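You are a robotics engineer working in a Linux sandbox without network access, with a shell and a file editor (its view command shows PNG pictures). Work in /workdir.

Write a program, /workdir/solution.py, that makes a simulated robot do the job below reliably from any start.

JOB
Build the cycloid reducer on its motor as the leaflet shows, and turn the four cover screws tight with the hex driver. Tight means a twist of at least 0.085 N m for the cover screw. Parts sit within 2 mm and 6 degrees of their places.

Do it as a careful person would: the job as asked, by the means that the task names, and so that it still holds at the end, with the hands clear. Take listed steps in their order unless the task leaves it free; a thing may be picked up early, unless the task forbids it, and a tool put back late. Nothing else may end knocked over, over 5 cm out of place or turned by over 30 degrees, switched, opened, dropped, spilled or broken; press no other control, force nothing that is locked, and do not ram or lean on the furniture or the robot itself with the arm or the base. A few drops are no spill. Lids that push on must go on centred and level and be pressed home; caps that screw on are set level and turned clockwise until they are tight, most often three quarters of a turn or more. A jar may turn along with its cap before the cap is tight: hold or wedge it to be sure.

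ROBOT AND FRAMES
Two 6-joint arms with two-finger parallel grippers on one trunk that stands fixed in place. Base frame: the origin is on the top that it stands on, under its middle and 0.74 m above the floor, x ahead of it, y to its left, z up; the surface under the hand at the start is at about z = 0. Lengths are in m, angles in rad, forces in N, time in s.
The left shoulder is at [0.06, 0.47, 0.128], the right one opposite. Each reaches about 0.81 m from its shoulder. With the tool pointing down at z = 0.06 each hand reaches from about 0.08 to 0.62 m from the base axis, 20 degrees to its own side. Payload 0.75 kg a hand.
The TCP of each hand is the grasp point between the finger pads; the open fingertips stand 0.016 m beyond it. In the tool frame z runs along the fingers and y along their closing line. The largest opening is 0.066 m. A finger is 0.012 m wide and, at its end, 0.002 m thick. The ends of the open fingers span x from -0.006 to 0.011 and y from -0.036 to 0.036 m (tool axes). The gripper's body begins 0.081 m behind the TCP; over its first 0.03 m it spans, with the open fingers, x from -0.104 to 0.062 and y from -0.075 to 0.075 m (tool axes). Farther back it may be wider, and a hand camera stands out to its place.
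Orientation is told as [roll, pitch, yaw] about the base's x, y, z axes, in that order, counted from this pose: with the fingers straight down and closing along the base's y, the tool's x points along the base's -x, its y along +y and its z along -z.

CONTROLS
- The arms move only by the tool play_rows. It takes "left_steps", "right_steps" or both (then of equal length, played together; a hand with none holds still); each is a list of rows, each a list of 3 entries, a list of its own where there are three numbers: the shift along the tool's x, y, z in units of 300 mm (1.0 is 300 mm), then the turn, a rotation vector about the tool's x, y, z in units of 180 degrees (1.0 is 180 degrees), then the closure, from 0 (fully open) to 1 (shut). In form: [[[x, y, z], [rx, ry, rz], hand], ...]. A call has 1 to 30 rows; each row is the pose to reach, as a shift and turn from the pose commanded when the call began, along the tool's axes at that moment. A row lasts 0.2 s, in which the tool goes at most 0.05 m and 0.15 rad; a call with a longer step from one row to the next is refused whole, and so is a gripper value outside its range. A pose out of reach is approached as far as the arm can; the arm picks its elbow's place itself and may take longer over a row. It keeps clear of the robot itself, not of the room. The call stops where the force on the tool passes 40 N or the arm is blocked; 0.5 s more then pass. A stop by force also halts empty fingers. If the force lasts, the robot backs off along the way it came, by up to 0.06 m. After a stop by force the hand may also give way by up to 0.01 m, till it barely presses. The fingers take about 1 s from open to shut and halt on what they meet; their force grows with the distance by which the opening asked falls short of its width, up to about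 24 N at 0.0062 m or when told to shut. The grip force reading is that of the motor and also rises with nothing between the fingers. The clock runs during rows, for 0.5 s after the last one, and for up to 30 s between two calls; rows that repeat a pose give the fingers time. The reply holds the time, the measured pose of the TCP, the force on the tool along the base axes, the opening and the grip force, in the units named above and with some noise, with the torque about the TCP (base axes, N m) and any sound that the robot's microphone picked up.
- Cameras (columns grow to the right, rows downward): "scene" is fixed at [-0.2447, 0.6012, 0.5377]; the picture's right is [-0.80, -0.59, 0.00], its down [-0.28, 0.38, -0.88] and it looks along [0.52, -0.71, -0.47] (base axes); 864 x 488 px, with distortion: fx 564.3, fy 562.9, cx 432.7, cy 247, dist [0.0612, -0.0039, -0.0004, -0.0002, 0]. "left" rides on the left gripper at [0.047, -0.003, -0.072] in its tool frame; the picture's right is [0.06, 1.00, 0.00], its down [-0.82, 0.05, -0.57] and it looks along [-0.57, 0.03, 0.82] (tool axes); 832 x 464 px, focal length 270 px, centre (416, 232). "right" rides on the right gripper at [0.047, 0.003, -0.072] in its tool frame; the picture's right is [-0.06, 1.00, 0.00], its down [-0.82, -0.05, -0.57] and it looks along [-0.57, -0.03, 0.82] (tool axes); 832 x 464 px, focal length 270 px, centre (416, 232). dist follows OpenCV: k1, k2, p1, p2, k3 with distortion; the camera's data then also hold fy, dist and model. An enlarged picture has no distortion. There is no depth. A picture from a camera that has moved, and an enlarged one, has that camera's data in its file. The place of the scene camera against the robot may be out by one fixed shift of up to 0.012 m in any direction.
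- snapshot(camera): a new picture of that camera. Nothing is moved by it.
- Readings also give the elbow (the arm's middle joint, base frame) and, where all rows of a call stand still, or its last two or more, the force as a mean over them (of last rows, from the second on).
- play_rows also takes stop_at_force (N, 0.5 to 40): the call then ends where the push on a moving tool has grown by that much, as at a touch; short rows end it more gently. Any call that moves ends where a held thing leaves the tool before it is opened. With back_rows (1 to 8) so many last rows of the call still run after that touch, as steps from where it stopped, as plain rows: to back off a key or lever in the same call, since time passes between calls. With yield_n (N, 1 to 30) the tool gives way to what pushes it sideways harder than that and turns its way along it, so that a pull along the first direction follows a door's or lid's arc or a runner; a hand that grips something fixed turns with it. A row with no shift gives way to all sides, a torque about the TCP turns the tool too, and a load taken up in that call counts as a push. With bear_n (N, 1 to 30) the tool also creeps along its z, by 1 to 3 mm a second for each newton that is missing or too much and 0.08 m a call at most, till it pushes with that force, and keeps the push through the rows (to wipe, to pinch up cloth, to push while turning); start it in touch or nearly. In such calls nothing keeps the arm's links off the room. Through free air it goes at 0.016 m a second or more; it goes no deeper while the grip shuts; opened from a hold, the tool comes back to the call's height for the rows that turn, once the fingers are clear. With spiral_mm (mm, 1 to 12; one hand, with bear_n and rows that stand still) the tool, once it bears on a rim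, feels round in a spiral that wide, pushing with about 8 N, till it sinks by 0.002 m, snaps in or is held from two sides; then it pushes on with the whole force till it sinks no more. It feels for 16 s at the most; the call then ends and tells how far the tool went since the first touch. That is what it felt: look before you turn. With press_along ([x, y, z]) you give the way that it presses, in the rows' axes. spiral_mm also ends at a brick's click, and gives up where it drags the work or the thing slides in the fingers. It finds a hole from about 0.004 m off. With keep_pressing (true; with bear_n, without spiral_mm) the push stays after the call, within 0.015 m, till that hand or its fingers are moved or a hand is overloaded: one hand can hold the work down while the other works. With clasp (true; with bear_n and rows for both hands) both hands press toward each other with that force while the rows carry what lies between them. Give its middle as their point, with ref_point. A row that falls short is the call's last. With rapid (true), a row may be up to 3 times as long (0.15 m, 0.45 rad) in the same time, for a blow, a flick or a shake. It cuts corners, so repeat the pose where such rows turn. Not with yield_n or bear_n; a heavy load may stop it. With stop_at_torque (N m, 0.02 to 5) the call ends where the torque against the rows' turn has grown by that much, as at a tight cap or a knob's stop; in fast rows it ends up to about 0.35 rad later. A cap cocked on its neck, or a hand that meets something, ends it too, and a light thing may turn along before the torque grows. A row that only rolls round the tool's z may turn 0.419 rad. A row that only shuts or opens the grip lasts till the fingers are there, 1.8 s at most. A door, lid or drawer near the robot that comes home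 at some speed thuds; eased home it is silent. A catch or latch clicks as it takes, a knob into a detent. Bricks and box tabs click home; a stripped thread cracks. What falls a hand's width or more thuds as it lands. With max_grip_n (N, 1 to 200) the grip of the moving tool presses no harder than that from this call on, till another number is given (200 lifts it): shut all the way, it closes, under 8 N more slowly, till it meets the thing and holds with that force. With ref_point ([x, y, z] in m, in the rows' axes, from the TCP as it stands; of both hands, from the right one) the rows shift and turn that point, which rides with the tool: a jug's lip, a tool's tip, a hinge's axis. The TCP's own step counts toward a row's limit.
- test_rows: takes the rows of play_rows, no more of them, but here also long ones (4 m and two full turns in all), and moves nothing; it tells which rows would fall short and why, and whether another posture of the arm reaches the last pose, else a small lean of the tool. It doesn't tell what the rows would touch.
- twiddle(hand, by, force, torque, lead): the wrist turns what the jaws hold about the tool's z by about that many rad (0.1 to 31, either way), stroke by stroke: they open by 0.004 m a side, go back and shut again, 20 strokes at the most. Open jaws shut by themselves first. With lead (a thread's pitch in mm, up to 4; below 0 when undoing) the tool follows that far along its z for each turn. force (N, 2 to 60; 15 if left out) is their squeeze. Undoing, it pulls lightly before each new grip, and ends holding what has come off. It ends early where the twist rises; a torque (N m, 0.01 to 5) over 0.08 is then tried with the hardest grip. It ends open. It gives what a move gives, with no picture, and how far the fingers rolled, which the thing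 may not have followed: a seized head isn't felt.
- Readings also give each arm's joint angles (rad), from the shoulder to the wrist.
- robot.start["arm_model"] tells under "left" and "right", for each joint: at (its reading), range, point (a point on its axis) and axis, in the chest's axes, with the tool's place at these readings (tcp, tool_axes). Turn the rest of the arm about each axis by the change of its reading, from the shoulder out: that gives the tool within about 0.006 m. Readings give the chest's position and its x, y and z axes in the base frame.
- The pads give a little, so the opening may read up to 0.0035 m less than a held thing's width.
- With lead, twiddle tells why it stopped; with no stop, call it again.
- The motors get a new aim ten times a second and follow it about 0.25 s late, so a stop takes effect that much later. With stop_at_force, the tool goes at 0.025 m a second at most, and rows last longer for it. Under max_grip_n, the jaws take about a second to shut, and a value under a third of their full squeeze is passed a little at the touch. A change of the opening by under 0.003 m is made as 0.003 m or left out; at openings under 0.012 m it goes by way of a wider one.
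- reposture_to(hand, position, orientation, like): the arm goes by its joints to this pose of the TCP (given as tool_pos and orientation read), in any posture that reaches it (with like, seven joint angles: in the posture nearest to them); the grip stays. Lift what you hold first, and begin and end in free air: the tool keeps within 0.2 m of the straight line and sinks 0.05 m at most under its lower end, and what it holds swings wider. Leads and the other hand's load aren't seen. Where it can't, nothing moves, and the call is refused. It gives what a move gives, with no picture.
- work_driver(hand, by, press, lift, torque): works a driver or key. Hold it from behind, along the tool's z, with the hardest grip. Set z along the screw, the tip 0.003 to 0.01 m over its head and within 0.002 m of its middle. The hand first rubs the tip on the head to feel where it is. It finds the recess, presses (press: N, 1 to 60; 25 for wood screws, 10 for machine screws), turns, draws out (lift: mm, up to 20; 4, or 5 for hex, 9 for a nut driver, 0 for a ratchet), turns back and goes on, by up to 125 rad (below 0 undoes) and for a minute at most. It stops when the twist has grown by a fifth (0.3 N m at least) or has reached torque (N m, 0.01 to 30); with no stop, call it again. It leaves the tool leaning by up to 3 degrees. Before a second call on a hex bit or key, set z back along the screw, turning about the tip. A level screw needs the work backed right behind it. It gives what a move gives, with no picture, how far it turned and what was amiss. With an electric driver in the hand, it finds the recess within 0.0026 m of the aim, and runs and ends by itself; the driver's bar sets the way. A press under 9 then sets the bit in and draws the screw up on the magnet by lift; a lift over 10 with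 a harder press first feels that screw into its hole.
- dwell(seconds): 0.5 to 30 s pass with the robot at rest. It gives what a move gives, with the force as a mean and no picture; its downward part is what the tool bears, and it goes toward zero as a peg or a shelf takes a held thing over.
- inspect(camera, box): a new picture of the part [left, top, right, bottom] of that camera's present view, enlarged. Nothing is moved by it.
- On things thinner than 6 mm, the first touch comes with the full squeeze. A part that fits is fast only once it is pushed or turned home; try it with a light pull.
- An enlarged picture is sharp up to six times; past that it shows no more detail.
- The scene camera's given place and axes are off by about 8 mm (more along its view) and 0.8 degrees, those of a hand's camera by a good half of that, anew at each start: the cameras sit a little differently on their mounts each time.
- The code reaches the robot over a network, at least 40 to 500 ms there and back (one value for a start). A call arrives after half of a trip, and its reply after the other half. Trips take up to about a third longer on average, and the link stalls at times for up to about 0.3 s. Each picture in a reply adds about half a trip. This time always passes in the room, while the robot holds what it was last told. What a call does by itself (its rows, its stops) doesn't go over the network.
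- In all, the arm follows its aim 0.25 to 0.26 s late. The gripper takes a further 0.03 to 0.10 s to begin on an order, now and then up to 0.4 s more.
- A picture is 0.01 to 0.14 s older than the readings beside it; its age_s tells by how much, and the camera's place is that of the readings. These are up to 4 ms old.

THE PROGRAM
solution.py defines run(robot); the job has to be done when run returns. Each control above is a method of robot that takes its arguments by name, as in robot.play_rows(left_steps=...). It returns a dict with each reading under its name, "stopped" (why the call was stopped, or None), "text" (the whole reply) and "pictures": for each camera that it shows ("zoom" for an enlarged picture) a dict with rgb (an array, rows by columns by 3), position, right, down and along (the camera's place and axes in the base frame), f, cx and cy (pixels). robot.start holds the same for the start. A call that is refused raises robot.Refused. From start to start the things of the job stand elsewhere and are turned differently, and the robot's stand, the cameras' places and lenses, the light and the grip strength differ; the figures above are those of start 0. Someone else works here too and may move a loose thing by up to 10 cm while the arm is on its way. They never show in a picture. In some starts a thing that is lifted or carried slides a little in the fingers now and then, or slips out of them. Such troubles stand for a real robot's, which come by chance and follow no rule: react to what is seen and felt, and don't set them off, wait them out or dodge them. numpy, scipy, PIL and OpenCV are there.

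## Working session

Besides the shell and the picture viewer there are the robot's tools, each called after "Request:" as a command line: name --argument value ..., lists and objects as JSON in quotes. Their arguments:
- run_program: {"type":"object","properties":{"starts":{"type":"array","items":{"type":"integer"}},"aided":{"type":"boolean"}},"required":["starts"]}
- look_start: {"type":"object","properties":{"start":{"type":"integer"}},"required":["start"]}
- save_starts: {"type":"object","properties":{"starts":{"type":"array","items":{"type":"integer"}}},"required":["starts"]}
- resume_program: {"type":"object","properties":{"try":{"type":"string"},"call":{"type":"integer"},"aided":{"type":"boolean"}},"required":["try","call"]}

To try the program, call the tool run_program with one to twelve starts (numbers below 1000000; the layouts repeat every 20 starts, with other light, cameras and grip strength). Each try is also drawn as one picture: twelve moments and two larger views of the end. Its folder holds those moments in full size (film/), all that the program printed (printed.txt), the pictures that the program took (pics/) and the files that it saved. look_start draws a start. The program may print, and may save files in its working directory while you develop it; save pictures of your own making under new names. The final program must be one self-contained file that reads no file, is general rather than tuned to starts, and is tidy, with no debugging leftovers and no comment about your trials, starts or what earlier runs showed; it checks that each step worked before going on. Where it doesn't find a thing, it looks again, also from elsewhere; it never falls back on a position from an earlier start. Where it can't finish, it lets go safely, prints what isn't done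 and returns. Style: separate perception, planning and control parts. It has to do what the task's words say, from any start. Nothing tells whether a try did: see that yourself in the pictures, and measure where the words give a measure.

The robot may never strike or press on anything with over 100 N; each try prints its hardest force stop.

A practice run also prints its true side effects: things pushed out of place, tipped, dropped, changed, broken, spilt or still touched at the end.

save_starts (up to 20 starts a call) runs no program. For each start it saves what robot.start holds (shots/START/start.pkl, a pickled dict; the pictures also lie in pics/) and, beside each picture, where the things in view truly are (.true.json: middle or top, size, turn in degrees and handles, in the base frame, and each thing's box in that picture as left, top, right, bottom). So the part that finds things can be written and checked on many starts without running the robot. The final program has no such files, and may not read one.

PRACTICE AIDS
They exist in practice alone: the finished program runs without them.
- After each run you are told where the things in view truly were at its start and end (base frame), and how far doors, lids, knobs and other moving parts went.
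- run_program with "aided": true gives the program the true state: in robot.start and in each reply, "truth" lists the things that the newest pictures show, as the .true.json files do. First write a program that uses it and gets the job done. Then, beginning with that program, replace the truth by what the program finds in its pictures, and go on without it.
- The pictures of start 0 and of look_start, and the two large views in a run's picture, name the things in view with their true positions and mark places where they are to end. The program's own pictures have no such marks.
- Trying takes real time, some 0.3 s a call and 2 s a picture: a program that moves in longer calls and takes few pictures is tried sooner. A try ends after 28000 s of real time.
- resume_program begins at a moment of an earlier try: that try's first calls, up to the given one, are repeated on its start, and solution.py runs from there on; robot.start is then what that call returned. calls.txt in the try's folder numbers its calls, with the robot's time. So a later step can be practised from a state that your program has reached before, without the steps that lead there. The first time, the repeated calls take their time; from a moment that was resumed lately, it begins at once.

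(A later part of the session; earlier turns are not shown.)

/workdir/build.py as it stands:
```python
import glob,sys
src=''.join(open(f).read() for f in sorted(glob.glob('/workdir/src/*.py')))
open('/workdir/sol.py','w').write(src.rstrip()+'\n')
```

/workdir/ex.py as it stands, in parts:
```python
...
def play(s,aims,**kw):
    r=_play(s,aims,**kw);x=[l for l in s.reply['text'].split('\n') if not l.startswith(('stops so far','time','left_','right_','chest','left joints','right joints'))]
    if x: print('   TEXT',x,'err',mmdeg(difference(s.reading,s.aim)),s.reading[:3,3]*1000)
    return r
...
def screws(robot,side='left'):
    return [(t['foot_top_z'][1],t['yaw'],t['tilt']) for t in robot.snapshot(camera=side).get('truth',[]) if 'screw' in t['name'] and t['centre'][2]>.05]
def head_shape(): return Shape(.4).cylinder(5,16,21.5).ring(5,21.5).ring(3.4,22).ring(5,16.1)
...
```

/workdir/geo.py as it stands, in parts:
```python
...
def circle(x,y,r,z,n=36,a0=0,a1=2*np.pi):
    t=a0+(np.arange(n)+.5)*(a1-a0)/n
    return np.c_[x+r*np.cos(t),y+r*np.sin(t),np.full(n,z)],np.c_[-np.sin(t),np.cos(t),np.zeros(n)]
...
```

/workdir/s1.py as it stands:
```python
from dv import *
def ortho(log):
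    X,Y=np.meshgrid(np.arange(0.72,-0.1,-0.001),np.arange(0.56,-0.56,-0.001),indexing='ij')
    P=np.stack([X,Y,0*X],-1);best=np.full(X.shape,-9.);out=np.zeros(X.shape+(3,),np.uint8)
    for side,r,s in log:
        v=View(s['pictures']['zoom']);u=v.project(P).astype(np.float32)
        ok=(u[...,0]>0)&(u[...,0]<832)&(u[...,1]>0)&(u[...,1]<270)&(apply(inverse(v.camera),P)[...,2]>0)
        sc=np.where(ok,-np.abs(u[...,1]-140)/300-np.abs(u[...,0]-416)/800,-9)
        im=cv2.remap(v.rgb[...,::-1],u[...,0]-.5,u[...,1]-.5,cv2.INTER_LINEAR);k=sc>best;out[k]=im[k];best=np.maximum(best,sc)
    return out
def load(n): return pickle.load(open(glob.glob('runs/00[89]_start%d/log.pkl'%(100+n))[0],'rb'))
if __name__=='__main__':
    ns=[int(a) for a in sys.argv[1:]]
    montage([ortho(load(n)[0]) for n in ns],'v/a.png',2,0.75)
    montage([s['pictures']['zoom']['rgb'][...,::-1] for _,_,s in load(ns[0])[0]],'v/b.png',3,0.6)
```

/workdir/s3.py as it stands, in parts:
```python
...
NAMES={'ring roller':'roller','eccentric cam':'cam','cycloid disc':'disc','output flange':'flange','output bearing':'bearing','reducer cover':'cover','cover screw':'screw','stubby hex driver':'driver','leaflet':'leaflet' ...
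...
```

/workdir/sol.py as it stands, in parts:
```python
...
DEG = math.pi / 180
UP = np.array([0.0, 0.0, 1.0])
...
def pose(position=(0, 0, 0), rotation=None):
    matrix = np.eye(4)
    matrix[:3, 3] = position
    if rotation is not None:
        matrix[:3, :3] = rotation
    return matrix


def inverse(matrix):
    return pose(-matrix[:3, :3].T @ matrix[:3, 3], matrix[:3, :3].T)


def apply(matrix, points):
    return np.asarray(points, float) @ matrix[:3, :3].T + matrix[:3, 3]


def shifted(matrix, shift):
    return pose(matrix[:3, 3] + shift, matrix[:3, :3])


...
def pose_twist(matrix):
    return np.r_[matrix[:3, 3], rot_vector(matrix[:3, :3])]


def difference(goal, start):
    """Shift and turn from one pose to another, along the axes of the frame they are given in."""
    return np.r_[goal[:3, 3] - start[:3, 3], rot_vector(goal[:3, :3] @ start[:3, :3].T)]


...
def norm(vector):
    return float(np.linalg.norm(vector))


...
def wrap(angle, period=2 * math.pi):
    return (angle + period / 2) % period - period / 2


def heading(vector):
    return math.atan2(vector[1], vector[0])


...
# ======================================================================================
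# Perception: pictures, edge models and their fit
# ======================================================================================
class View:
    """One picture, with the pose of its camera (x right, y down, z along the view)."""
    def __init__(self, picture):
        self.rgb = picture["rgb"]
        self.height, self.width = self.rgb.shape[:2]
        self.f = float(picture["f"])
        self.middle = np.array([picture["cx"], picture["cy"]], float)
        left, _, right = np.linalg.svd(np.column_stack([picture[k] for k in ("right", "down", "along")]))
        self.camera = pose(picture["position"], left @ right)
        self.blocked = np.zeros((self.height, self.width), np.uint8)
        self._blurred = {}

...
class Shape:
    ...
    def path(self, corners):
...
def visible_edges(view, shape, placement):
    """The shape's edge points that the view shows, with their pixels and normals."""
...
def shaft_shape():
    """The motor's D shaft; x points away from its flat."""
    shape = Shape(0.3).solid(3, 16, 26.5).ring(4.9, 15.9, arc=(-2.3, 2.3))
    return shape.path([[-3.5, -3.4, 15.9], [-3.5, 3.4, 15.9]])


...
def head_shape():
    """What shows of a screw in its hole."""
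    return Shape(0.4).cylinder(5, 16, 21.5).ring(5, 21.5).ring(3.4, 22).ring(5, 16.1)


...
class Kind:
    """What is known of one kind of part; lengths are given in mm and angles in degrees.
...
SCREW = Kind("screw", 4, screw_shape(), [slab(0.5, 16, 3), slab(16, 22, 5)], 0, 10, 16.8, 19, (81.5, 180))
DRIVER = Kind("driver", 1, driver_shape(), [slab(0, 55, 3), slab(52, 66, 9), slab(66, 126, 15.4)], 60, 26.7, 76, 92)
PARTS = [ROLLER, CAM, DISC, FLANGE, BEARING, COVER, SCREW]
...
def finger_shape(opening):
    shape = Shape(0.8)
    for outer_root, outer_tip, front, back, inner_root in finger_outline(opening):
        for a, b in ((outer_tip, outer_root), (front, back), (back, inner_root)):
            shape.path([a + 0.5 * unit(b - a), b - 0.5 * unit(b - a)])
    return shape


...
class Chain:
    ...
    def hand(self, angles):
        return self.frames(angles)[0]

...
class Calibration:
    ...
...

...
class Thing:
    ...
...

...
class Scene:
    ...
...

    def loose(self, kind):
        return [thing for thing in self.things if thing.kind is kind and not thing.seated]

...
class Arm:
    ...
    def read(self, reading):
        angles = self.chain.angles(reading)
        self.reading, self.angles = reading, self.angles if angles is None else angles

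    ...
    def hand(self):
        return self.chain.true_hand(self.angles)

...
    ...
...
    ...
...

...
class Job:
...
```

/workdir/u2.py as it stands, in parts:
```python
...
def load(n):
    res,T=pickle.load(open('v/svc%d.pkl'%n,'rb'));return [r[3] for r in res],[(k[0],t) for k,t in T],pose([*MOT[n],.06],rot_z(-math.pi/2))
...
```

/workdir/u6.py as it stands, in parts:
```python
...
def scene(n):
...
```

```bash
                reach = (0.05, 0.02, 0.008)[min(self.calibration.count(arm.chain), 2)]
                view = arm.look(motor[:3, 3], 0.067 + reach)
                fit = fit_motor(view, shape, motor, reach)
                if fit.share > 0.55:
                    self.calibration.add(arm.chain, arm.angles, fit)
                    motor = self.calibration.motor
                    shots.append((arm, arm.angles, view))
        return shots

    def get_bearings(self):
        """Finds the cameras' seats, the arms' errors, the fixtures and the parts."""
        arms = self.cell.arms
        for arm in arms:
            self.find_mount(arm)
        for _ in range(4):
            shots = self.survey()
            for arm in arms[::-1]:
                for _, place in spot(self.views([shot for shot in shots if shot[0] is arm]), "motor")[:1]:
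                    self.calibrate(arm, shifted(place, PLATE_HEIGHT * UP), self.FAR_VIEWS)
            if all(self.calibration.count(arm.chain) for arm in arms) and self.scene.find_fixtures(self.views(shots)):
                break
        else:
            raise Trouble("the motor, the driver, the rack or the leaflet was not found")
        self.scene.fixtures["motor"] = self.calibration.motor
        close = [shot for arm in arms for shot in self.calibrate(arm, self.calibration.motor, self.NEAR_VIEWS)]
        if {shot[0] for shot in close} != set(arms):
            raise Trouble("the motor was not made out from close by")
        motor = self.scene.fixtures["motor"] = self.calibration.motor
        self.scene.shaft = heading((inverse(motor) @ fit_flat(self.views(close), motor).pose)[:3, 0])
        self.scene.find_fixtures(self.views(shots))
        self.scene.find_parts(self.views(shots))

    def face(self, arms, point, distance, pitches):
        """Takes the first of these arms that can see the point to where it does."""
        for arm in arms:
            angles = choose_vantage(self.scene.obstacles(), arm, point, distance, pitches, self.cell.setbacks)
            if angles is not None:
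                self.cell.go(arm, angles)
                arm.grip(FULL_OPENING)
                return arm
        raise Trouble("no clear view of [%.2f, %.2f]" % tuple(point[:2]))

    def observe(self, arms, thing):
        """Measures the pose of a thing that rests somewhere."""
        kind = thing.kind
        pitches = (-0.75, -0.6, -0.45) if kind in (FLANGE, DRIVER) else (0, -0.2, 0.2, -0.4, 0.4, -0.6)
        top = apply(thing.pose, kind.points)[:, 2].max()
        arm = self.face(arms, np.array([*thing.middle[:2], top + MM]), 0.13 + 1.2 * min(kind.size, 0.05), pitches)
        fit = fit_fallen(arm.look(thing.middle, kind.size + 0.014), kind, thing.pose, 0.012)
        if fit.share < 0.55:
            raise Trouble("the %s is not where it was seen" % kind.name)
        thing.pose = fit.pose

    def check_hold(self, arm):
        """Measures how the load lies in the fingers."""
        kind = arm.load.kind
        view = arm.look(apply(arm.hand @ arm.held, kind.middle), kind.size + 0.008)
        for play in (1, 2.5):
            fit = fit_held(view, kind, arm.hand, arm.held, play)
            if fit.share > 0.7:
                break
        if fit.share < 0.5:
            raise Trouble("the %s does not lie in the fingers as it should" % kind.name)
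        arm.held = inverse(arm.hand) @ fit.pose

    def sight(self, arm, seat):
        """A view of a seat on the motor, and that seat's pose as this arm finds it in its present posture."""
        motor = self.scene.fixtures["motor"]
        view = arm.look(apply(motor, seat[:3, 3]), 0.055)
        for block in placed(arm.load.kind.slabs, arm.hand @ arm.held) if arm.load else ():
            view.block(view.project(slab_points([block])), view.f / 100)
        fit = fit_assembly(view, self.scene.assembly(), motor)
        return view, (fit.pose if fit.share > 0.4 and fit.count > 100 else motor) @ seat


E
cat > src/h_fit.py <<'E'
# ======================================================================================
# Control: taking, setting down and fitting
# ======================================================================================


class Fitter:
    """Moves things with the fingers."""

    def __init__(self, cell, scout):
        self.cell, self.scene, self.scout = cell, cell.scene, scout

    def take(self, arm, thing, grasp):
        kind, opening = thing.kind, grasp.width + PLAY
        clear = apply(thing.pose, kind.points)[:, 2].max() - apply(thing.pose @ grasp.hand, TIP_CORNERS)[:, 2].min() + 0.003
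        hover = max(HOVER, clear + 0.014)
        arm.grip(opening)
        self.cell.go(arm, arm.posture(shifted(thing.pose @ grasp.hand, hover * UP)))
        fit = fit_resting(arm.look(thing.middle, kind.size + 0.008), kind, thing.pose, 0.005)
        if fit.share < 0.5:
            raise Trouble("the %s is not under the fingers" % kind.name)
        thing.pose = fit.pose
        hand = thing.pose @ grasp.hand
        arm.sink(hand, clear)
        if arm.lower(hand, 0.001 if kind is SCREW else 0.0) > 0.004:
            raise Trouble("the fingers met something above the %s" % kind.name)
        held = inverse(arm.hand) @ thing.pose
        arm.grip(0)
        if not -0.0035 < arm.opening - grasp.width < 0.0025:
            raise Trouble("the fingers missed the %s" % kind.name)
        arm.load, arm.held = thing, shifted(held, (0, inverse(grasp.hand)[1, 3] - held[1, 3], 0))
        arm.rise(hover)

    def release(self, arm):
        """Eases the push, lets the load go where it is, and draws back."""
        sought = arm.chain.true_hand(arm.sought)
        arm.glide(shifted(sought, max(arm.hand[2, 3] - sought[2, 3] - 0.0007, 0) * UP))
        thing, arm.load = arm.load, None
        thing.pose = arm.hand @ arm.held
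        arm.grip(arm.opening + PLAY)
        tips = apply(arm.hand, TIP_CORNERS)[:, 2].min()
        arm.rise(max(HOVER, apply(thing.pose, thing.kind.points)[:, 2].max() - tips + 0.015))

    def set_down(self, arm, target):
        """Sets the load down on the bench in this pose."""
        thing, hand = arm.load, target @ inverse(arm.held)
        self.cell.go(arm, arm.posture(shifted(hand, HOVER * UP)))
        arm.sink(hand, 0.006)
        arm.lower(hand, 0.003)
        self.release(arm)
        thing.pose = target

    def insert(self, arm, find_target, entry, slack):
        """Lowers the load into a seat, trying round about where it does not go in; gives the seat's pose."""
        kind = arm.load.kind
        for miss in MISSES:
            self.scout.check_hold(arm)
            target = find_target()
            hand = turned(shifted(target, MM * miss * (1, 1, 0)), target[:3, 3], 2 * DEG * miss[2] * UP) @ inverse(arm.held)
            arm.sink(hand, entry + 0.003)
            left = arm.lower(hand, 0.003)
            for _ in range(2):
                before = left
                if left > slack:
                    arm.wiggle(target[:3, 3], 0.0012, 3 * DEG if kind.period else 0)
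                    left = arm.hand[2, 3] - hand[2, 3]
                if before - left > 0.0015:
                    left = arm.lower(hand, 0.003)
                if left < slack:
                    return target
                if before - left < 0.0015:
                    break
            arm.glide(shifted(hand, (entry + CLEAR) * UP))
        raise Trouble("the %s does not go in" % kind.name)

    def press_home(self, thing, seat):
        """Pushes a ring down its shaft with both fingertips, harder till it goes no farther."""
        plan = self.cell.planner(thing).press(seat)
        if plan.arm is None:
            raise Trouble("no arm can press the %s" % thing.kind.name)
        arm, left = plan.arm, thing.pose[2, 3] - seat[2, 3]
        self.cell.go(arm, arm.posture(shifted(plan.target @ plan.grasp.hand, (left + HOVER) * UP)))
        arm.grip(plan.grasp.width)
        seen = fit_seated(arm.look(thing.middle, 0.03), thing.kind, seat, [left], 0.002)
        hand = pose([*seen.pose[:2, 3], seat[2, 3]], plan.target[:3, :3]) @ plan.grasp.hand
        arm.sink(hand, left + 0.004)
        left, force = arm.lower(hand, 0), 4
        with contextlib.suppress(Stopped):
            while force <= 32:
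                arm.glide(shifted(hand, max(left - 0.004, -0.001) * UP), 0.001, press=force, point=TIP_CORNERS.mean(0))
                before, left = left, arm.hand[2, 3] - hand[2, 3]
                force += 4 if before - left < 0.002 else 0
        arm.glide(shifted(hand, (left + HOVER) * UP), 0.005)
        return arm

    def check_seat(self, arm, thing, seat, heights):
        """Measures a part that was let go over its seat; gives how far it stands above it."""
        fit = fit_seated(arm.look(apply(seat, thing.kind.middle), thing.kind.size + 0.012), thing.kind, seat, heights)
        if fit.share < 0.4 or angle_between(fit.pose[:3, 2], seat[:3, 2]) > 5 * DEG:
            raise Trouble("the %s is not on its seat" % thing.kind.name)
        thing.pose = fit.pose
        return fit.pose[2, 3] - seat[2, 3]

    def fetch(self, seat):
        """Takes up a part for this seat, by way of better places on the bench if need be; gives its target."""
        motor = self.scene.fixtures["motor"]
        target, rise = shifted(motor @ seat.pose, seat.drop * UP), seat.entry + CLEAR
        plans = [(self.cell.planner(thing).direct(target, rise), thing) for thing in self.scene.loose(seat.kind)]
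        plan, thing = min(plans, key=lambda pair: (not pair[1].on_motor, pair[0].cost))
        for _ in range(4):
            arms = sorted(self.cell.arms, key=lambda arm: (arm is not plan.arm, norm(arm.chain.shoulder - thing.middle)))
            self.scout.observe(arms, thing)
            plan, final = self.cell.planner(thing).plan(target, rise)
            if plan.arm is None:
                break
            self.take(plan.arm, thing, plan.grasp)
            if final:
                self.scout.check_hold(plan.arm)
                self.cell.go(plan.arm, plan.arm.posture(shifted(plan.target, rise * UP) @ inverse(plan.arm.held)))
                return plan.arm, inverse(motor) @ plan.target
            self.set_down(plan.arm, plan.target)
        raise Trouble("no way to bring the %s to its seat" % seat.kind.name)

    def fit(self, seat):
        """Brings a part to its seat and makes sure that it is home."""
        arm, place = self.fetch(seat)
        thing = arm.load
        target = self.insert(arm, lambda: self.scout.sight(arm, place)[1], seat.entry, seat.slack)
        self.release(arm)
        home = shifted(target, -seat.drop * UP)
        height = self.check_seat(arm, thing, home, np.arange(0, seat.drop + 0.005, 0.002))
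        for _ in range(3):
            if seat.kind is BEARING and height > 0.001:
                height = self.check_seat(self.press_home(thing, home), thing, home, np.arange(0, height + 0.002, 0.002))
        if height > 0.0015:
            raise Trouble("the %s stands %.0f mm above its seat" % (seat.kind.name, height / MM))
        twist = heading((inverse(home) @ thing.pose)[:3, 0]) if seat.kind.period else 0.0
        thing.pose, thing.seated = self.scene.fixtures["motor"] @ seat.pose @ pose(rotation=rot_z(twist)), True


E
cat > src/i_drive.py <<'E'
# ======================================================================================
# Control: driving the screws
# ======================================================================================

THREAD_PITCH = 1.0 * MM
SOCKET_DEPTH = 3.3 * MM
TIGHT_TORQUE = 0.15


class Driver:
    """Works the hex driver stroke by stroke."""

    def __init__(self, cell, scout, fitter):
        self.cell, self.scene, self.scout, self.fitter = cell, cell.scene, scout, fitter
        self.home, self.first_hold = None, None

    @property
    def arm(self):
        return next((arm for arm in self.cell.arms if arm.load), None)

    def equip(self, screws):
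        """Sees to it that an arm holds the driver in a way that suits the first of these screws."""
        tool, heads = self.scene.tool, [screw.top for screw in screws]
        obstacles = self.scene.obstacles(tool)
        if self.arm and (self.slipped() or not stroke_span(obstacles, self.arm.chain, self.arm.held, heads[0])):
            self.stow()
        if not self.arm:
            plan = plan_driver(obstacles, self.cell.arms, tool.pose, heads, self.cell.setbacks)
            self.scout.observe([plan.arm] if plan.arm else self.cell.arms, tool)
            plan = plan_driver(obstacles, self.cell.arms, tool.pose, heads, self.cell.setbacks)
            if plan.arm is None:
                raise Trouble("no way to bring the driver to the screw")
            self.home = tool.pose
            self.fitter.take(plan.arm, tool, plan.grasp)
            self.home = tool.pose
            self.scout.check_hold(plan.arm)
            self.first_hold = plan.arm.held

    def slipped(self):
        moved = inverse(self.first_hold) @ self.arm.held
        return angle_between(moved[:3, 2], UP) > 7 * DEG or abs(moved[2, 3]) > 0.012

    def stow(self):
        """Puts the driver back into its stand as it stood."""
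        arm, tool = self.arm, self.scene.tool
        self.cell.go(arm, arm.posture(shifted(self.home, (STAND_DEPTH + CLEAR) * UP) @ inverse(arm.held)))
        self.fitter.insert(arm, lambda: self.home, STAND_DEPTH, 0.004)
        self.fitter.release(arm)
        self.fitter.check_seat(arm, tool, self.home, [0])

    def sight(self, screw, yaw):
        """Measures a screw's head from beside the driver; gives its top, and its height over the tight place."""
        arm, motor = self.arm, self.scene.fixtures["motor"]
        hand = pose(screw.top, rot_z(yaw)) @ inverse(arm.held)
        ahead = unit((screw.top - apply(hand, arm.mount[:3, 3])) * (1, 1, 0))
        self.cell.go(arm, arm.posture(shifted(hand, 0.022 * UP - 0.03 * ahead + 0.014 * np.cross(UP, ahead))))
        self.scout.check_hold(arm)
        place = inverse(motor) @ screw.pose
        _, tight = self.scout.sight(arm, pose([*place[:2, 3], TIGHT_HEIGHT]))
        fit = fit_seated(arm.look(screw.top, 0.02), SCREW, tight, np.arange(0, 0.008, 0.0015))
        if fit.share < 0.35:
            raise Trouble("a screw's head is not to be seen")
        height = fit.pose[2, 3] - tight[2, 3]
        screw.pose = motor @ pose([*place[:2, 3], TIGHT_HEIGHT + height])
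        return apply(fit.pose, SCREW.height * UP), height

    def postures(self, top, stations, held=None):
        """For each (yaw, height of the tip over the head), the arm's joint angles."""
        grasp = inverse(self.arm.held if held is None else held)
        return [self.arm.posture(pose(top + height * UP, rot_z(yaw)) @ grasp) for yaw, height in stations]

    def stroke(self, top, start, end):
        """Sets the bit into the socket and turns it from start toward end.

        Gives where the tip was after setting, its depth after turning, the yaw reached and whether the twist stopped it.
        """
        arm = self.arm
        arm.sink(pose(top, rot_z(start)) @ inverse(arm.held), 0.004)
        self.scout.check_hold(arm)
        tip, arm.sought = arm.held[:3, 3], arm.angles
        stations = [(start, z * MM) for z in (3, 1, -1, -2, -2)] + [(start + a * DEG, -2 * MM) for a in (0, 3, 1, -2, -5)]
        arm.move(self.postures(top, stations), np.r_[0, 0, 0, 3, 7, [10] * 5], tip)
        first = apply(arm.hand, tip)
        inside = top[2] - first[2] > 0.002
        held = straightened(arm.held, self.first_hold, 0.4) if inside else arm.held
        yaws, stopped = np.linspace(start - 5 * DEG, end, math.ceil((start - end) / 0.12))[1:], False
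        try:
            arm.move(self.postures(top, [(yaw, -2 * MM) for yaw in yaws], held), 6 if inside else 10, tip,
                     stop_at_torque=TIGHT_TORQUE)
        except Stopped as stop:
            if "torque" not in str(stop):
                raise
            end, stopped = min(yaws, key=lambda yaw: abs(wrap(yaw - heading((arm.hand @ held)[:3, 0])))), True
            end += wrap(heading((arm.hand @ held)[:3, 0]) - end)
        depth = top[2] - apply(arm.hand, tip)[2]
        arm.move(self.postures(top, [(end + 2 * DEG, z * MM) for z in (-2, -2, 2, 6, 10, 14)]), np.r_[4, [0] * 5], tip)
        return first, depth, end, stopped

    def tighten(self, screws):
        """Turns the first of these screws till the twist has stopped the hand twice and the head is down."""
        screw, top, stops, misses, bias = screws[0], None, 0, 0, np.zeros(3)
        for _ in range(70):
            if top is None:
                self.equip(screws)
                span = stroke_span(self.scene.obstacles(self.scene.tool), self.arm.chain, self.arm.held, screw.top)
                if not span:
                    raise Trouble("no room to turn the driver")
                low, high = span
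                yaw = start = end = high
                top, height = self.sight(screw, start)
                if stops >= 2 and height < 0.0012:
                    screw.tight = True
                    return
                self.cell.go(self.arm, self.postures(top, [(start, 0.016)])[0])
            aim = top + bias + 1.2 * MM * MISSES[misses % len(MISSES)] * (1, 1, 0)
            if yaw != start:
                turn = np.linspace(yaw, start, math.ceil(abs(start - yaw) / 0.135) + 1)
                self.arm.move(self.postures(aim, [(between_yaw, 0.015) for between_yaw in turn]))
            first, depth, yaw, stopped = self.stroke(aim, start, low)
            if depth > 0.002:
                top = top - UP * ((start - yaw) / (2 * math.pi) * THREAD_PITCH + 0.0)
                bias += 0.4 * (first - top - bias) * (1, 1, 0) if top[2] - first[2] > 0.001 else 0
                stops, misses = stops + 1 if stopped else 0, 0
            else:
                misses += 1
            start = high - (high - yaw - 4 * DEG) % SIXTH
            if stops >= 2 or misses % 2 == 0 < misses or self.slipped():
                top = None
        raise Trouble("a screw does not get tight")


E
cat > src/z_run.py <<'E'
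# ======================================================================================
# The job
# ======================================================================================


class Job:
    def __init__(self, robot):
        self.robot, self.cell = robot, Cell(robot)
        self.scene, self.scout = self.cell.scene, Scout(self.cell)
        self.fitter = Fitter(self.cell, self.scout)
        self.driver = Driver(self.cell, self.scout, self.fitter)
        self.unsure = False

    def persist(self, step, tries):
        """Runs a step; after trouble it backs off and tries again."""
        for _ in range(tries):
            try:
                return step()
            except (Trouble, self.robot.Refused) as trouble:
                print("Trying again, since", trouble)
                with contextlib.suppress(Trouble, self.robot.Refused):
                    self.back_off()
        raise Trouble("too many tries")

    def back_off(self):
        """Remembers where it went wrong, and lifts the hand off whatever it touches."""
        arm, self.unsure = self.cell.active, True
        self.cell.setbacks.append((arm, arm.hand))
        if arm.load and arm.opening < 0.6 * arm.load.kind.width:
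            arm.load.pose, arm.load = arm.load.pose, None
        if not arm.load:
            arm.grip(max(arm.opening, FULL_OPENING * (1 - arm.closure)) + PLAY * (arm.closure == 1))
        if arm.hand[2, 3] < 0.25:
            arm.rise(HOVER)

    def empty_hands(self):
        for arm in self.cell.arms:
            if arm.load is self.scene.tool and arm.load:
                self.driver.stow()
            elif arm.load:
                plan = self.cell.planner(arm.load).put_away(arm)
                if plan.arm is None:
                    raise Trouble("no place to set the %s down" % arm.load.kind.name)
                self.fitter.set_down(arm, plan.target)

    def fit_next(self, kind):
        self.empty_hands()
        if self.unsure or not self.scene.loose(kind):
            self.scene.find_parts(self.scout.views(self.scout.survey()))
            self.unsure = False
        if not self.scene.loose(kind):
            raise Trouble("no %s is to be seen" % kind.name)
        self.fitter.fit(self.scene.next_seat(kind))

    def build(self):
        self.persist(self.scout.get_bearings, 3)
        for kind in PARTS:
            for _ in range(kind.count):
                self.cell.setbacks.clear()
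                self.persist(lambda: self.fit_next(kind), 10)
        screws = self.scene.seated(SCREW)
        while screws:
            self.persist(lambda: self.driver.tighten(screws), 6)
            screws.pop(0)

    def leave(self):
        self.empty_hands()
        for arm in sorted(self.cell.arms, key=lambda arm: arm is not self.cell.active):
            self.cell.park(arm)

    def undone(self):
        missing = ["%d of %d %s not fitted" % (kind.count - len(self.scene.seated(kind)), kind.count, kind.name)
                   for kind in PARTS if len(self.scene.seated(kind)) < kind.count]
        slack = SCREW.count - sum(screw.tight for screw in self.scene.seated(SCREW))
        return (missing + ["%d screws not tight" % slack] * (slack > 0)
                + ["the %s still in the hand" % arm.load.kind.name for arm in self.cell.arms if arm.load])


def run(robot):
    job = Job(robot)
    with contextlib.suppress(Trouble):
        job.build()
    with contextlib.suppress(Trouble):
        job.persist(job.leave, 4)
    print("Not done: " + "; ".join(job.undone()) if job.undone() else "The reducer is built and its screws are tight.")
E
python3 - <<'E'
def sub(f,a,b):
    s=open(f).read();assert s.count(a)==1,(f,a,s.count(a));open(f,'w').write(s.replace(a,b))
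sub('src/a_math.py','import functools\n','import contextlib\nimport functools\n')
f='src/c3_fit.py'
sub(f,'def fit_motor(','''def fit_fingers(view, hand, opening):
    view.blocked[:] = 0
    guesses = [shifted(hand, depth * unit(hand[:3, 3] - view.camera[:3, 3])) for depth in spans(0.024, 0.004)]
    return locate(view, finger_shape(opening), guesses, 0.02, [0.006] * 3 + [0.009] * 3, 0.7 * MM, 4)


def fit_motor(''')
sub(f,'def fit_flat(view, motor):','def fit_flat(views, motor):')
sub(f,'fit_edges([view], shape, motor @ pose(rotation=rot_z(turn))','fit_edges(views, shape, motor @ pose(rotation=rot_z(turn))')
sub(f,'''    pads = hand @ pose(PAD)
''','''    pads = hand @ pose(HANDLE_PAD if kind is DRIVER else PAD)
''')
sub(f,'''    spread = [0.002, 0.0007, 0.002, 0.025, 0.06, 0.025]
''','''    spread = [0.001, 0.0005, 0.001, 0.025, 0.04, 0.02] if kind is DRIVER else [0.002, 0.0007, 0.002, 0.025, 0.06, 0.025]
''')
s=open(f).read();s=s[:s.index('def fit_seated')]+'''def fit_seated(view, kind, seat, heights, play=0.0004):
    """A thing that is on its seat's axis, within play, but perhaps not down."""
    shape = head_shape() if kind is SCREW else kind.shape
    spread, frame = [play, play, 0.003, 0.02, 0.02, 0.08 if kind.period else 0.001], shifted(seat, kind.middle)
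    return max((fit_edges([view], shape, shifted(seat, height * UP), spread, (1.4, 1.0, 0.7, 0.5, 0.35, 0.3), frame)
                for height in heights), key=lambda fit: fit.share)


''';open(f,'w').write(s)
sub('src/a_math.py','YAWS =','HANDLE_PAD = np.array([2.0, 0, 4.0]) * MM\nYAWS =')
sub('src/d_chain2.py','''    def add(self''','''    def count(self, chain):
        return sum(sighting[0] is chain for sighting in self.sightings)

    def add(self''')
f='src/e2_scene.py'
sub(f,'''UNKNOWN_SLABS = [slab(0, 170, 0, (400, 600), (400, 0))]''','''UNKNOWN_SLABS = [slab(0, 150, 0, (400, 600), (400, 0)), slab(0, 280, 0, (140, 600), (700, 0))]''')
sub(f,'''        self.kind, self.pose, self.seated = kind, placement, seated
''','''        self.kind, self.pose, self.seated, self.tight = kind, placement, seated, False
''')
sub(f,'''        return apply(self.pose, self.kind.middle)
''','''        return apply(self.pose, self.kind.middle)

    @property
    def top(self):
        return apply(self.pose, self.kind.height * UP)

    @property
    def on_motor(self):
        return self.middle[2] > PLATE_HEIGHT
''')
sub(f,'''def placed(slabs''','''STAND_DEPTH = 0.041
TIGHT_HEIGHT = 0.0167

# A part's place in the motor's frame.  The fingers bring it to drop above that, within slack,
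# and it may first meet something at entry above there.
Seat = collections.namedtuple("Seat", "kind pose entry slack drop", defaults=(0.0025, 0.0))


def placed(slabs''')
sub(f,'''        self.fixtures, self.things = {"unknown": pose()}, []

''','''        self.fixtures, self.things, self.tool, self.shaft = {"unknown": pose()}, [], None, 0.0

    def seated(self, kind):
        return [thing for thing in self.things if thing.kind is kind and thing.seated]

''')
sub(f,'''    def find_fixtures(self, views, names):
        """Takes these fixtures, and the driver in its stand, from views of the bench; True if all were seen."""
''','''    def next_seat(self, kind):
        count, motor = len(self.seated(kind)), self.fixtures["motor"]
        if kind is ROLLER:
            return Seat(kind, pose([*PINS[count] * MM, 0]), 0.021)
        if kind is CAM:
            return Seat(kind, pose(0.003 * level(self.shaft), rot_z(self.shaft)), 0.027)
        lobes = rot_z(30 * DEG - self.shaft / 6)
        if kind is DISC:
            return Seat(kind, pose(0.003 * level(self.shaft), lobes), 0.021)
        if kind is FLANGE:
            return Seat(kind, pose(0.0005 * UP, lobes), 0.021)
        if kind is BEARING:
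            return Seat(kind, pose(0.022 * UP), 0.005, 0.0025, 0.024)
        if kind is COVER:
            return Seat(kind, pose(0.026 * UP), 0.025, 0.0015)
        return Seat(kind, pose([*POSTS[count] * MM, 0.023]), 0.008, 0.003, 0.002)

    def assembly(self):
        """The shape of the motor with what has been fitted to it, screws apart."""
        shape = motor_shape()
        for thing in self.things:
            if thing.seated and thing.kind not in (SCREW, DRIVER):
                shape.add(thing.kind.shape, inverse(self.fixtures["motor"]) @ thing.pose)
        return shape

    def find_fixtures(self, views):
        """Takes the rack, the leaflet and the driver in its stand from views of the bench; True if all were seen."""
        names = ["rack", "leaflet"]
''')
sub(f,'''        self.things = [Thing(DRIVER, pose(place + 0.004 * UP), seated=True)]
''','''        self.tool = Thing(DRIVER, pose(place + 0.004 * UP), seated=True)
        self.things = [self.tool]
''')
sub(f,'''if thing.seated]
        cover''','''if thing.seated or thing.on_motor]
        cover''')
sub(f,"count, motor = len(self.seated(kind)), self.fixtures[\"motor\"]","count = len(self.seated(kind))")
f='src/e3_grasp.py'
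sub(f,'''HOVER = 0.035
''','''HOVER = 0.035
CLEAR = 0.018

# Shifts (x, y) and turns, in steps, to try one after the other where something does not go in.
MISSES = np.array([(0, 0, 0), (0, 0, 0), (1, 0, 1), (-1, 0, -1), (0, 1, -1), (0, -1, 1),
                   (1.4, 1.4, 0), (-1.4, -1.4, 0), (1.4, -1.4, 2), (-1.4, 1.4, -2)])
''')
sub(f,'''def tips_below_pad''','''def choose_vantage(obstacles, arm, point, distance, pitches, setbacks):
    """An easy posture from which the arm has a free view of the point, or None."""
    options = []
    for rank, pitch in enumerate(pitches):
        for yaw in YAWS:
            angles = vantage(arm.chain, arm.mount, point, hand_rotation(yaw, pitch), distance)
            if strain(arm.chain, angles) < math.inf:
                cost = strain(arm.chain, angles) + setback_cost(setbacks, arm, arm.chain.true_hand(angles))
                options.append((cost + 0.1 * rank + 0.1 * abs(angles[5]), angles))
    for _, angles in sorted(options, key=lambda option: option[0]):
        eye = apply(arm.chain.true_hand(angles), arm.mount[:3, 3])
        if obstacles.arm_gap(arm.chain, angles, FULL_OPENING) > 0.02 and not obstacles.hides(point, eye):
            return angles
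    return None


def tips_below_pad''')
sub(f,'''    def plan(self, seat, rise):
        """A plan, and whether it ends at the seat."""
        targets = [(0.0, seat @ turn) for turn in self.kind.turns()]
        direct = self.transfer(self.thing.pose, targets, rise)
        relay = self.relay(targets, rise, min(direct.cost, 12) - 1) if direct.cost > 1.8 else Plan()
        return (relay, False) if relay.arm else (direct, True)
''','''    def targets(self, seat):
        return [(0.0, seat @ turn) for turn in self.kind.turns()]

    def direct(self, seat, rise):
        return self.transfer(self.thing.pose, self.targets(seat), rise)

    def plan(self, seat, rise):
        """A plan, and whether it ends at the seat."""
        direct = self.direct(seat, rise)
        relay = self.relay(self.targets(seat), rise, min(direct.cost, 12) - 1) if direct.cost > 1.8 else Plan()
        return (relay, False) if relay.arm else (direct, True)

    def put_away(self, arm):
        """Where on the bench this arm can leave the thing that it holds."""
        grasp = Grasp(inverse(arm.held), arm.opening, 0.0)
        return self.best_target(arm, grasp, [(0.0, stop) for stop in self.resting_poses()], HOVER, arm.angles)

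    def press(self, seat):
        """How to set both fingertips on the top of a ring, to either side of its shaft."""
        plans = []
        for pitch in np.array([0, -10, -20]) * DEG:
            rotation = hand_rotation(0, pitch)
            hand = pose(self.kind.height * UP - rotation @ TIP_CORNERS.mean(0), rotation)
            for arm in self.arms:
                costs = [(approach_cost(self.obstacles, arm.chain, target @ hand, STRADDLE, 0.06), target)
                         for _, target in self.targets(seat)]
                cost, target = min(costs, key=lambda pair: pair[0])
                cost += 3 * abs(pitch) + norm(arm.chain.shoulder - seat[:3, 3]) + setback_cost(self.setbacks, arm, target @ hand)
                plans.append(Plan(cost, arm, Grasp(hand, STRADDLE, 0.0), target) if cost < math.inf else Plan())
        return min(plans, key=lambda plan: plan.cost)
''')
sub(f,'''    def resting_poses(self, tilt):
        """Poses at this tilt on the free places; the present turn about the thing's own axis is kept."""
''','''    def resting_poses(self):
        """Poses on the free places that differ from the present one by a turn about the vertical alone."""
        tilt = min(self.kind.tilts, key=lambda tilt: abs(math.cos(tilt) - self.thing.pose[2, 2]))
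''')
sub(f,'''        tilt = min(self.kind.tilts, key=lambda tilt: abs(math.cos(tilt) - self.thing.pose[2, 2]))
        stops =''','''        stops =''')
sub(f,'self.resting_poses(tilt)]','self.resting_poses()]')
sub(f,'PLAY = 0.009\n','FULL_OPENING = 0.066\nSTRADDLE = 0.032\nPLAY = 0.009\n')
sub('src/f_arm.py','FULL_OPENING = 0.066\n\n','')
f='src/e4_drive.py'
sub(f,'HANDLE_PAD = np.array([2.0, 0, 4.0]) * MM\n','')
s=open(f).read()
s=s.replace('''def widest_sweep(obstacles, chain, held, head):
    """The least and the greatest yaw of the widest turn that the arm can give the driver on this screw head."""''','''def straightened(held, straight, share):
    """The driver's pose in the hand, swung part of the way back to a former direction about the fingers' hold."""
    return turned(held, HANDLE_PAD, share * rot_vector(turn_onto(held[:3, 2], straight[:3, 2])))


def stroke_span(obstacles, chain, held, head):
    """The least and the greatest yaw of the widest stroke that the arm can make on this screw head, or None."""''')
s=s.replace('''    return best

''','''    sixths = min(int((best[1] - best[0] - 14 * DEG) // SIXTH), 4)
    return tuple(sum(best) / 2 + way * (sixths * SIXTH + 5 * DEG) / 2 for way in (-1, 1)) if sixths > 0 else None


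def plan_driver(obstacles, arms, placement, heads, setbacks):
    """The arm and grasp that serve the first of these screw heads, and the others as well as may be."""
    best = Plan()
    for arm in arms:
        for lean in np.array([15, 24, 30, 36, 42]) * DEG:
            hands = [driver_grasp(k * SIXTH, lean) for k in range(6)]
            costs = [approach_cost(obstacles, arm.chain, placement @ hand, DRIVER.width + PLAY, 0.07)
                     + setback_cost(setbacks, arm, placement @ hand) for hand in hands]
            if min(costs) < math.inf:
                hand = hands[np.argmin(costs)]
                strokes = [stroke_span(obstacles, arm.chain, inverse(hand), head) for head in heads]
                cost = min(costs) + sum(2 * (1 + lean) / (span[1] - span[0]) if span else 4 for span in strokes)
                if strokes[0] and cost < best.cost:
                    best = Plan(cost, arm, Grasp(hand, DRIVER.width, 0.0))
    return best

''')
open(f,'w').write(s)
E
python3 build.py && python3 -c "import sol"; cat s3.py | grep -n "NAMES *=" | cut -c1-400
```

```text
3:NAMES={'ring roller':'roller','eccentric cam':'cam','cycloid disc':'disc','output flange':'flange','output bearing':'bearing','reducer cover':'cover','cover screw':'screw','stubby hex driver':'driver','leaflet':'leaflet'}
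```

```bash
cd /workdir
cat > dev.py <<'E'
"""dev harness: logs, overlays, resumable state"""
import os,sys,pickle,time,traceback,copy
import sol
from sol import *
from s3 import NAMES
np.set_printoptions(linewidth=200,suppress=True,precision=1)
def mmdeg(t): return np.round(np.asarray(t)*[1000,1000,1000,57.3,57.3,57.3],1)
G=dict(calls=0,t=0,truth=[],n=0,depth=0,t0=time.time(),reply=None,trouble=0)
def log(*a):
    with open('log.txt','a') as f: print('[%d %.0fs]'%(G['calls'],G['t'])+' '*G['depth'],*a,file=f)
class Spy:
    def __init__(s,r): s.r=r;s.start=r.start;s.Refused=r.Refused
    def __getattr__(s,k):
        if k.startswith('__'): raise AttributeError(k)
        def f(**kw):
            G['calls']+=1;r=getattr(s.r,k)(**kw);G['t']=r.get('time',G['t'])
            if 'truth' in r and r.get('pictures'): G['truth']=r['truth']
            if 'left_force' in r: G['reply']=r
            x=[l for l in r['text'].split('\n') if l and not l.startswith(('stops so far','time','left_','right_','chest','left joints','right joints'))]
            if x and k!='inspect': log('TEXT',k,' | '.join(x)[:300])
            return r
        return f
def overlay(view,shape,T,im=None,col=(255,0,255),r=12):
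    im=view.rgb[...,::-1].copy() if im is None else im
    cs,_=cv2.findContours(view.blocked,cv2.RETR_LIST,cv2.CHAIN_APPROX_SIMPLE);cv2.drawContours(im,cs,-1,(0,160,255),1)
    _,px,_=visible_edges(view,shape,T)
    for u in px: cv2.circle(im,tuple(np.round((u-0.5)*16).astype(int).tolist()),r,col,-1,cv2.LINE_AA,4)
    return im
def vstate(s):
    d={k:v for k,v in s.__dict__.items() if k not in('colours','_blurred','rgb','blocked')}
    d['jpg']=cv2.imencode('.jpg',s.rgb,[1,97,cv2.IMWRITE_JPEG_SAMPLING_FACTOR,cv2.IMWRITE_JPEG_SAMPLING_FACTOR_444])[1];d['png']=cv2.imencode('.png',s.blocked)[1];return d
def vload(s,d):
    s.__dict__.update(d);s.rgb=cv2.imdecode(s.__dict__.pop('jpg'),1);s.blocked=cv2.imdecode(s.__dict__.pop('png'),0);s._blurred={}
View.__getstate__=vstate;View.__setstate__=vload
def kind_named(n): return getattr(sol,n.upper())
Kind.__reduce__=lambda s:(kind_named,(s.name,))
def terr(kind,T):
    c=apply(T,kind.middle);ts=[t for t in G['truth'] if NAMES.get(t['name'])==kind.name]
    if not ts: return ''
    t=min(ts,key=lambda t:norm(c-t['centre']));s='true-err %s'%((c-t['centre'])*1000)
    if kind.period and kind is not DRIVER: s+=' yaw %.1f'%(wrap(heading(T[:3,0])-(t['yaw']+{'cam':0,'cover':0}.get(kind.name,30))*DEG,kind.period)/DEG)
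    return s+' tilt %s'%t['tilt']
nest=[0]
def spyfit(name,describe):
    old=getattr(sol,name)
    def f(*a,**kw):
        nest[0]+=1;t=time.process_time()
        try: r=old(*a,**kw)
        finally: nest[0]-=1
        if nest[0]==0:
            G['n']+=1;view,shape,guess,kind=describe(*a);os.makedirs('fits',exist_ok=True);fn='fits/%03d_%s%s'%(G['n'],name[4:],'_'+kind.name if kind else '')
            cv2.imwrite(fn+'.jpg',overlay(view,shape,r.pose));pickle.dump((name,a,kw,r.pose,G['truth']),open(fn+'.pkl','wb'))
            c=kind.middle if kind else np.zeros(3)
            log(fn[5:],'%.2f/%d'%(r.share,r.count),mmdeg(difference(r.pose@pose(c),guess@pose(c))),terr(kind,r.pose) if kind else '','%.1fs'%(time.process_time()-t))
        return r
    setattr(sol,name,f)
def spy(cls,name,before=None,after=None):
    old=getattr(cls,name)
    def f(*a,**kw):
        if before: log(name,before(*a,**kw))
        G['depth']+=1
        try: r=old(*a,**kw)
        finally: G['depth']-=1
        if after: log(name,'->',after(r,*a,**kw))
        return r
    setattr(cls,name,f)
def force(A): return 'F%s'%G['reply'][A.side+'_force']
def lean(H): return 'lean %.0f'%(math.acos(-H[2,2])/DEG)
def install():
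    spyfit('fit_fingers',lambda v,h,o:(v,finger_shape(o),h,None))
    spyfit('fit_motor',lambda v,s,g,r:(v,s,g,None))
    spyfit('fit_flat',lambda vs,m:(vs[0],shaft_shape(),m,None))
    spyfit('fit_resting',lambda v,k,p,*a:(v,k.shape,p,k))
    spyfit('fit_fallen',lambda v,k,p,*a:(v,k.shape,p,k))
    spyfit('fit_held',lambda v,k,h,g,*a:(v,k.shape,h@g,k))
    spyfit('fit_assembly',lambda v,s,m,*a:(v,s,m,None))
    spyfit('fit_seated',lambda v,k,s,*a:(v,head_shape() if k is SCREW else k.shape,s,k))
    spy(Arm,'sink',after=lambda r,A,H,h:'%s trim %s'%(mmdeg(difference(A.hand,shifted(H,h*UP))),A.trim[:3]*1000))
    spy(Arm,'lower',after=lambda r,A,H,*a:'%s %s'%(mmdeg(difference(A.hand,H)),force(A)))
    spy(Arm,'wiggle',after=lambda r,A,*a:'z %.1f %s'%(A.hand[2,3]*1000,force(A)))
    spy(Fitter,'take',lambda s,A,t,g:'%s %s at %s %s cost %.1f'%(A.side,t.kind.name,np.round(t.middle*1000),lean(t.pose@g.hand),g.cost),lambda r,s,A,*a:'w %.1f'%(A.opening*1000))
    spy(Fitter,'set_down',lambda s,A,T:T[:3,3]*1000)
    spy(Fitter,'insert',lambda s,A,*a:'%s %s'%(A.side,lean(A.hand)))
    spy(Fitter,'press_home',lambda s,t,*a:'',lambda r,*a:r.side)
    spy(Fitter,'fit',lambda s,seat:'===== %s %d'%(seat.kind.name,len(s.scene.seated(seat.kind))))
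    spy(Scene,'find_parts',after=lambda r,s,v:'%s'%{k.name:len(s.loose(k)) for k in PARTS if s.loose(k)})
    spy(Scene,'find_fixtures',after=lambda r,s,v:'%s %s'%(r,{k:(np.round(p[:2,3]*1000).tolist(),round(heading(p[:3,0])/DEG)) for k,p in s.fixtures.items()}))
    spy(Driver,'stroke',after=lambda r,s,top,a,b,*x:'%.0f>%.0f first %s depth %.1f end %.0f %s top %.1f held %s T %s'%(a/DEG,b/DEG,(r[0]-top)*1000,r[1]*1000,r[2]/DEG,r[3],top[2]*1000,mmdeg(pose_twist(inverse(s.first_hold)@s.arm.held))[[0,1,2,4]],[t['foot_top_z'][1] for t in G['truth'] if t['name']=='cover screw' and norm(np.array(t['centre'][:2])-top[:2])<.01]))
    spy(Driver,'stow',lambda s:'')
    spy(Driver,'tighten',lambda s,sc:'===== %d left'%len(sc))
    old=Job.back_off
    def back_off(s):
        G['trouble']+=1;log('TROUBLE',repr(sys.exc_info()[1]));
        if G['trouble']>G.get('max_trouble',99): raise SystemExit_()
        return old(s)
    Job.back_off=back_off
    oldp=Job.persist
    def persist(s,step,tries):
        r=s.robot;s.robot=None
        for A in s.cell.arms: A.robot=None
        pickle.dump((s,G['n']),open('state_%d.pkl'%G['calls'],'wb'));s.robot=r
        for A in s.cell.arms: A.robot=r
        if G.get('until') and G['until'](s): raise SystemExit_()
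        return oldp(s,step,tries)
    Job.persist=persist
class SystemExit_(Exception): pass
def go(robot,state=None,body=None,**kw):
    G.update(kw);install();robot=Spy(robot)
    try:
        if state is None: sol.run(robot)
        else:
            job,G['n']=pickle.load(open(state,'rb'));job.robot=robot
            for A in job.cell.arms: A.robot=robot
            G['calls']=int(state.split('_')[-1][:-4])
            if body: body(job)
            else:
                job.scout.get_bearings=lambda:None;Job_=sol.Job;sol.Job=lambda r:job
                sol.run(robot)
    except SystemExit_: print('stopped by dev')
    except Exception: log(traceback.format_exc());print(traceback.format_exc()[-600:])
    print('calls',G['calls'],'sim %.0f'%G['t'],'real %.0f'%(time.time()-G['t0']),'troubles',G['trouble'])
E
python3 - <<'E'
def sub(f,a,b):
    s=open(f).read();assert s.count(a)==1,(f,a,s.count(a));open(f,'w').write(s.replace(a,b))
sub('/workdir/src/z_run.py','''            for _ in range(kind.count):
''','''            while len(self.scene.seated(kind)) < kind.count:
''')
sub('/workdir/src/z_run.py','''        screws = self.scene.seated(SCREW)
''','''        screws = [screw for screw in self.scene.seated(SCREW) if not screw.tight]
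''')
E
python3 build.py; cat > solution.py <<'E'
import sys
sys.path.insert(0,'/workdir')
import dev
def run(robot):
    dev.go(robot,max_trouble=3,until=lambda j:len(j.scene.seated(dev.ROLLER))>=3)
E
```

```text
(no output)
```

Request:
run_program --starts '[0,5]' --aided true

```text
start 0: the program ran to its end; ended at 160 s after 124 calls; force stops 0; side effects: none; picture: runs/039_start0/film.png
truly, at the start (base frame, m): ring roller middle [0.183, 0.009, 0.008], turned -119.0 degrees; ring roller middle [0.405, 0.018, 0.008], turned -40.0 degrees; ring roller middle [0.388, 0.07, 0.008], turned -125.0 degrees; ring roller middle [0.328, 0.235, 0.008], turned -75.0 degrees; ring roller middle [0.254, 0.136, 0.008], turned -164.0 degrees; ring roller middle [0.234, 0.077, 0.008], turned -177.0 degrees; ring roller middle [0.207, -0.044, 0.008], turned 114.0 degrees; eccentric cam middle [0.296, -0.213, 0.009], turned -127.0 degrees; cycloid disc middle [0.033, 0.133, 0.009], turned 170.0 degrees; output flange middle [0.355, 0.166, 0.025], turned -78.0 degrees; output bearing middle [0.393, -0.221, 0.006], turned 142.0 degrees; reducer cover middle [0.405, -0.466, 0.01], turned 152.0 degrees; cover screw middle [0.208, -0.103, 0.004], turned 89.0 degrees; cover screw middle [0.207, -0.171, 0.004], turned -77.0 degrees; cover screw middle [0.149, -0.162, 0.004], turned -70.0 degrees; cover screw middle [0.152, -0.059, 0.004], turned -171.0 degrees
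truly, at the end (base frame, m): ring roller middle [0.183, 0.009, 0.008], turned -119.0 degrees; ring roller middle [0.405, 0.018, 0.008], turned -40.0 degrees; ring roller middle [0.388, 0.07, 0.008], turned -125.0 degrees; ring roller middle [0.328, 0.235, 0.008], turned -75.0 degrees; ring roller middle [0.254, 0.136, 0.008], turned -164.0 degrees; ring roller middle [0.234, 0.077, 0.008], turned -177.0 degrees; ring roller middle [0.207, -0.044, 0.008], turned 114.0 degrees; eccentric cam middle [0.296, -0.213, 0.009], turned -127.0 degrees; cycloid disc middle [0.033, 0.133, 0.009], turned 170.0 degrees; output flange middle [0.355, 0.166, 0.025], turned -78.0 degrees; output bearing middle [0.393, -0.221, 0.006], turned 142.0 degrees; reducer cover middle [0.405, -0.466, 0.01], turned 152.0 degrees; cover screw middle [0.208, -0.103, 0.004], turned 89.0 degrees; cover screw middle [0.207, -0.171, 0.004], turned -77.0 degrees; cover screw middle [0.149, -0.162, 0.004], turned -70.0 degrees; cover screw middle [0.152, -0.059, 0.004], turned -171.0 degrees
Trying again, since a pose is beyond the right arm's reach
Trying again, since a pose is beyond the left arm's reach
Trying again, since a pose is beyond the left arm's reach
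Not done: 7 of 7 roller not fitted; 1 of 1 cam not fitted; 1 of 1 disc not fitted; 1 of 1 flange not fitted; 1 of 1 bearing not fitted; 1 of 1 cover not fitted; 4 of 4 screw not fitted; 4 screws not tight
calls 124 sim 160 real 131 troubles 3

start 5: the program ran to its end; ended at 118 s after 81 calls; force stops 0; side effects: none; picture: runs/039_start5/film.png
truly, at the start (base frame, m): ring roller middle [0.321, 0.233, 0.008], turned 16.0 degrees; ring roller middle [0.159, 0.034, 0.008], turned -74.0 degrees; ring roller middle [0.414, 0.276, 0.008], turned -128.0 degrees; ring roller middle [0.094, 0.27, 0.008], turned -47.0 degrees; ring roller middle [0.526, 0.3, 0.008], turned -159.0 degrees; ring roller middle [0.37, -0.173, 0.008], turned -106.0 degrees; ring roller middle [0.187, 0.229, 0.008], turned -39.0 degrees; eccentric cam middle [0.475, -0.112, 0.009], turned 21.0 degrees; cycloid disc middle [0.306, 0.147, 0.009], turned -134.0 degrees; output flange middle [0.419, 0.125, 0.025], turned 80.0 degrees; output bearing middle [0.404, -0.263, 0.006], turned 171.0 degrees; reducer cover middle [0.505, -0.452, 0.01], turned -21.0 degrees; cover screw middle [0.157, -0.08, 0.004], turned -146.0 degrees; cover screw middle [0.416, -0.169, 0.004], turned -49.0 degrees; cover screw middle [0.258, 0.056, 0.004], turned 34.0 degrees; cover screw middle [0.236, -0.1, 0.004], turned -67.0 degrees
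truly, at the end (base frame, m): ring roller middle [0.321, 0.233, 0.008], turned 16.0 degrees; ring roller middle [0.159, 0.034, 0.008], turned -74.0 degrees; ring roller middle [0.414, 0.276, 0.008], turned -128.0 degrees; ring roller middle [0.094, 0.27, 0.008], turned -47.0 degrees; ring roller middle [0.526, 0.3, 0.008], turned -159.0 degrees; ring roller middle [0.37, -0.173, 0.008], turned -106.0 degrees; ring roller middle [0.187, 0.229, 0.008], turned -39.0 degrees; eccentric cam middle [0.475, -0.112, 0.009], turned 21.0 degrees; cycloid disc middle [0.306, 0.147, 0.009], turned -134.0 degrees; output flange middle [0.419, 0.125, 0.025], turned 80.0 degrees; output bearing middle [0.404, -0.263, 0.006], turned 171.0 degrees; reducer cover middle [0.505, -0.452, 0.01], turned -21.0 degrees; cover screw middle [0.157, -0.08, 0.004], turned -146.0 degrees; cover screw middle [0.416, -0.169, 0.004], turned -49.0 degrees; cover screw middle [0.258, 0.056, 0.004], turned 34.0 degrees; cover screw middle [0.236, -0.1, 0.004], turned -67.0 degrees
Trying again, since a pose is beyond the right arm's reach
Trying again, since a pose is beyond the left arm's reach
Trying again, since the right arm fell short
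Not done: 7 of 7 roller not fitted; 1 of 1 cam not fitted; 1 of 1 disc not fitted; 1 of 1 flange not fitted; 1 of 1 bearing not fitted; 1 of 1 cover not fitted; 4 of 4 screw not fitted; 4 screws not tight
calls 81 sim 118 real 87 troubles 3
```

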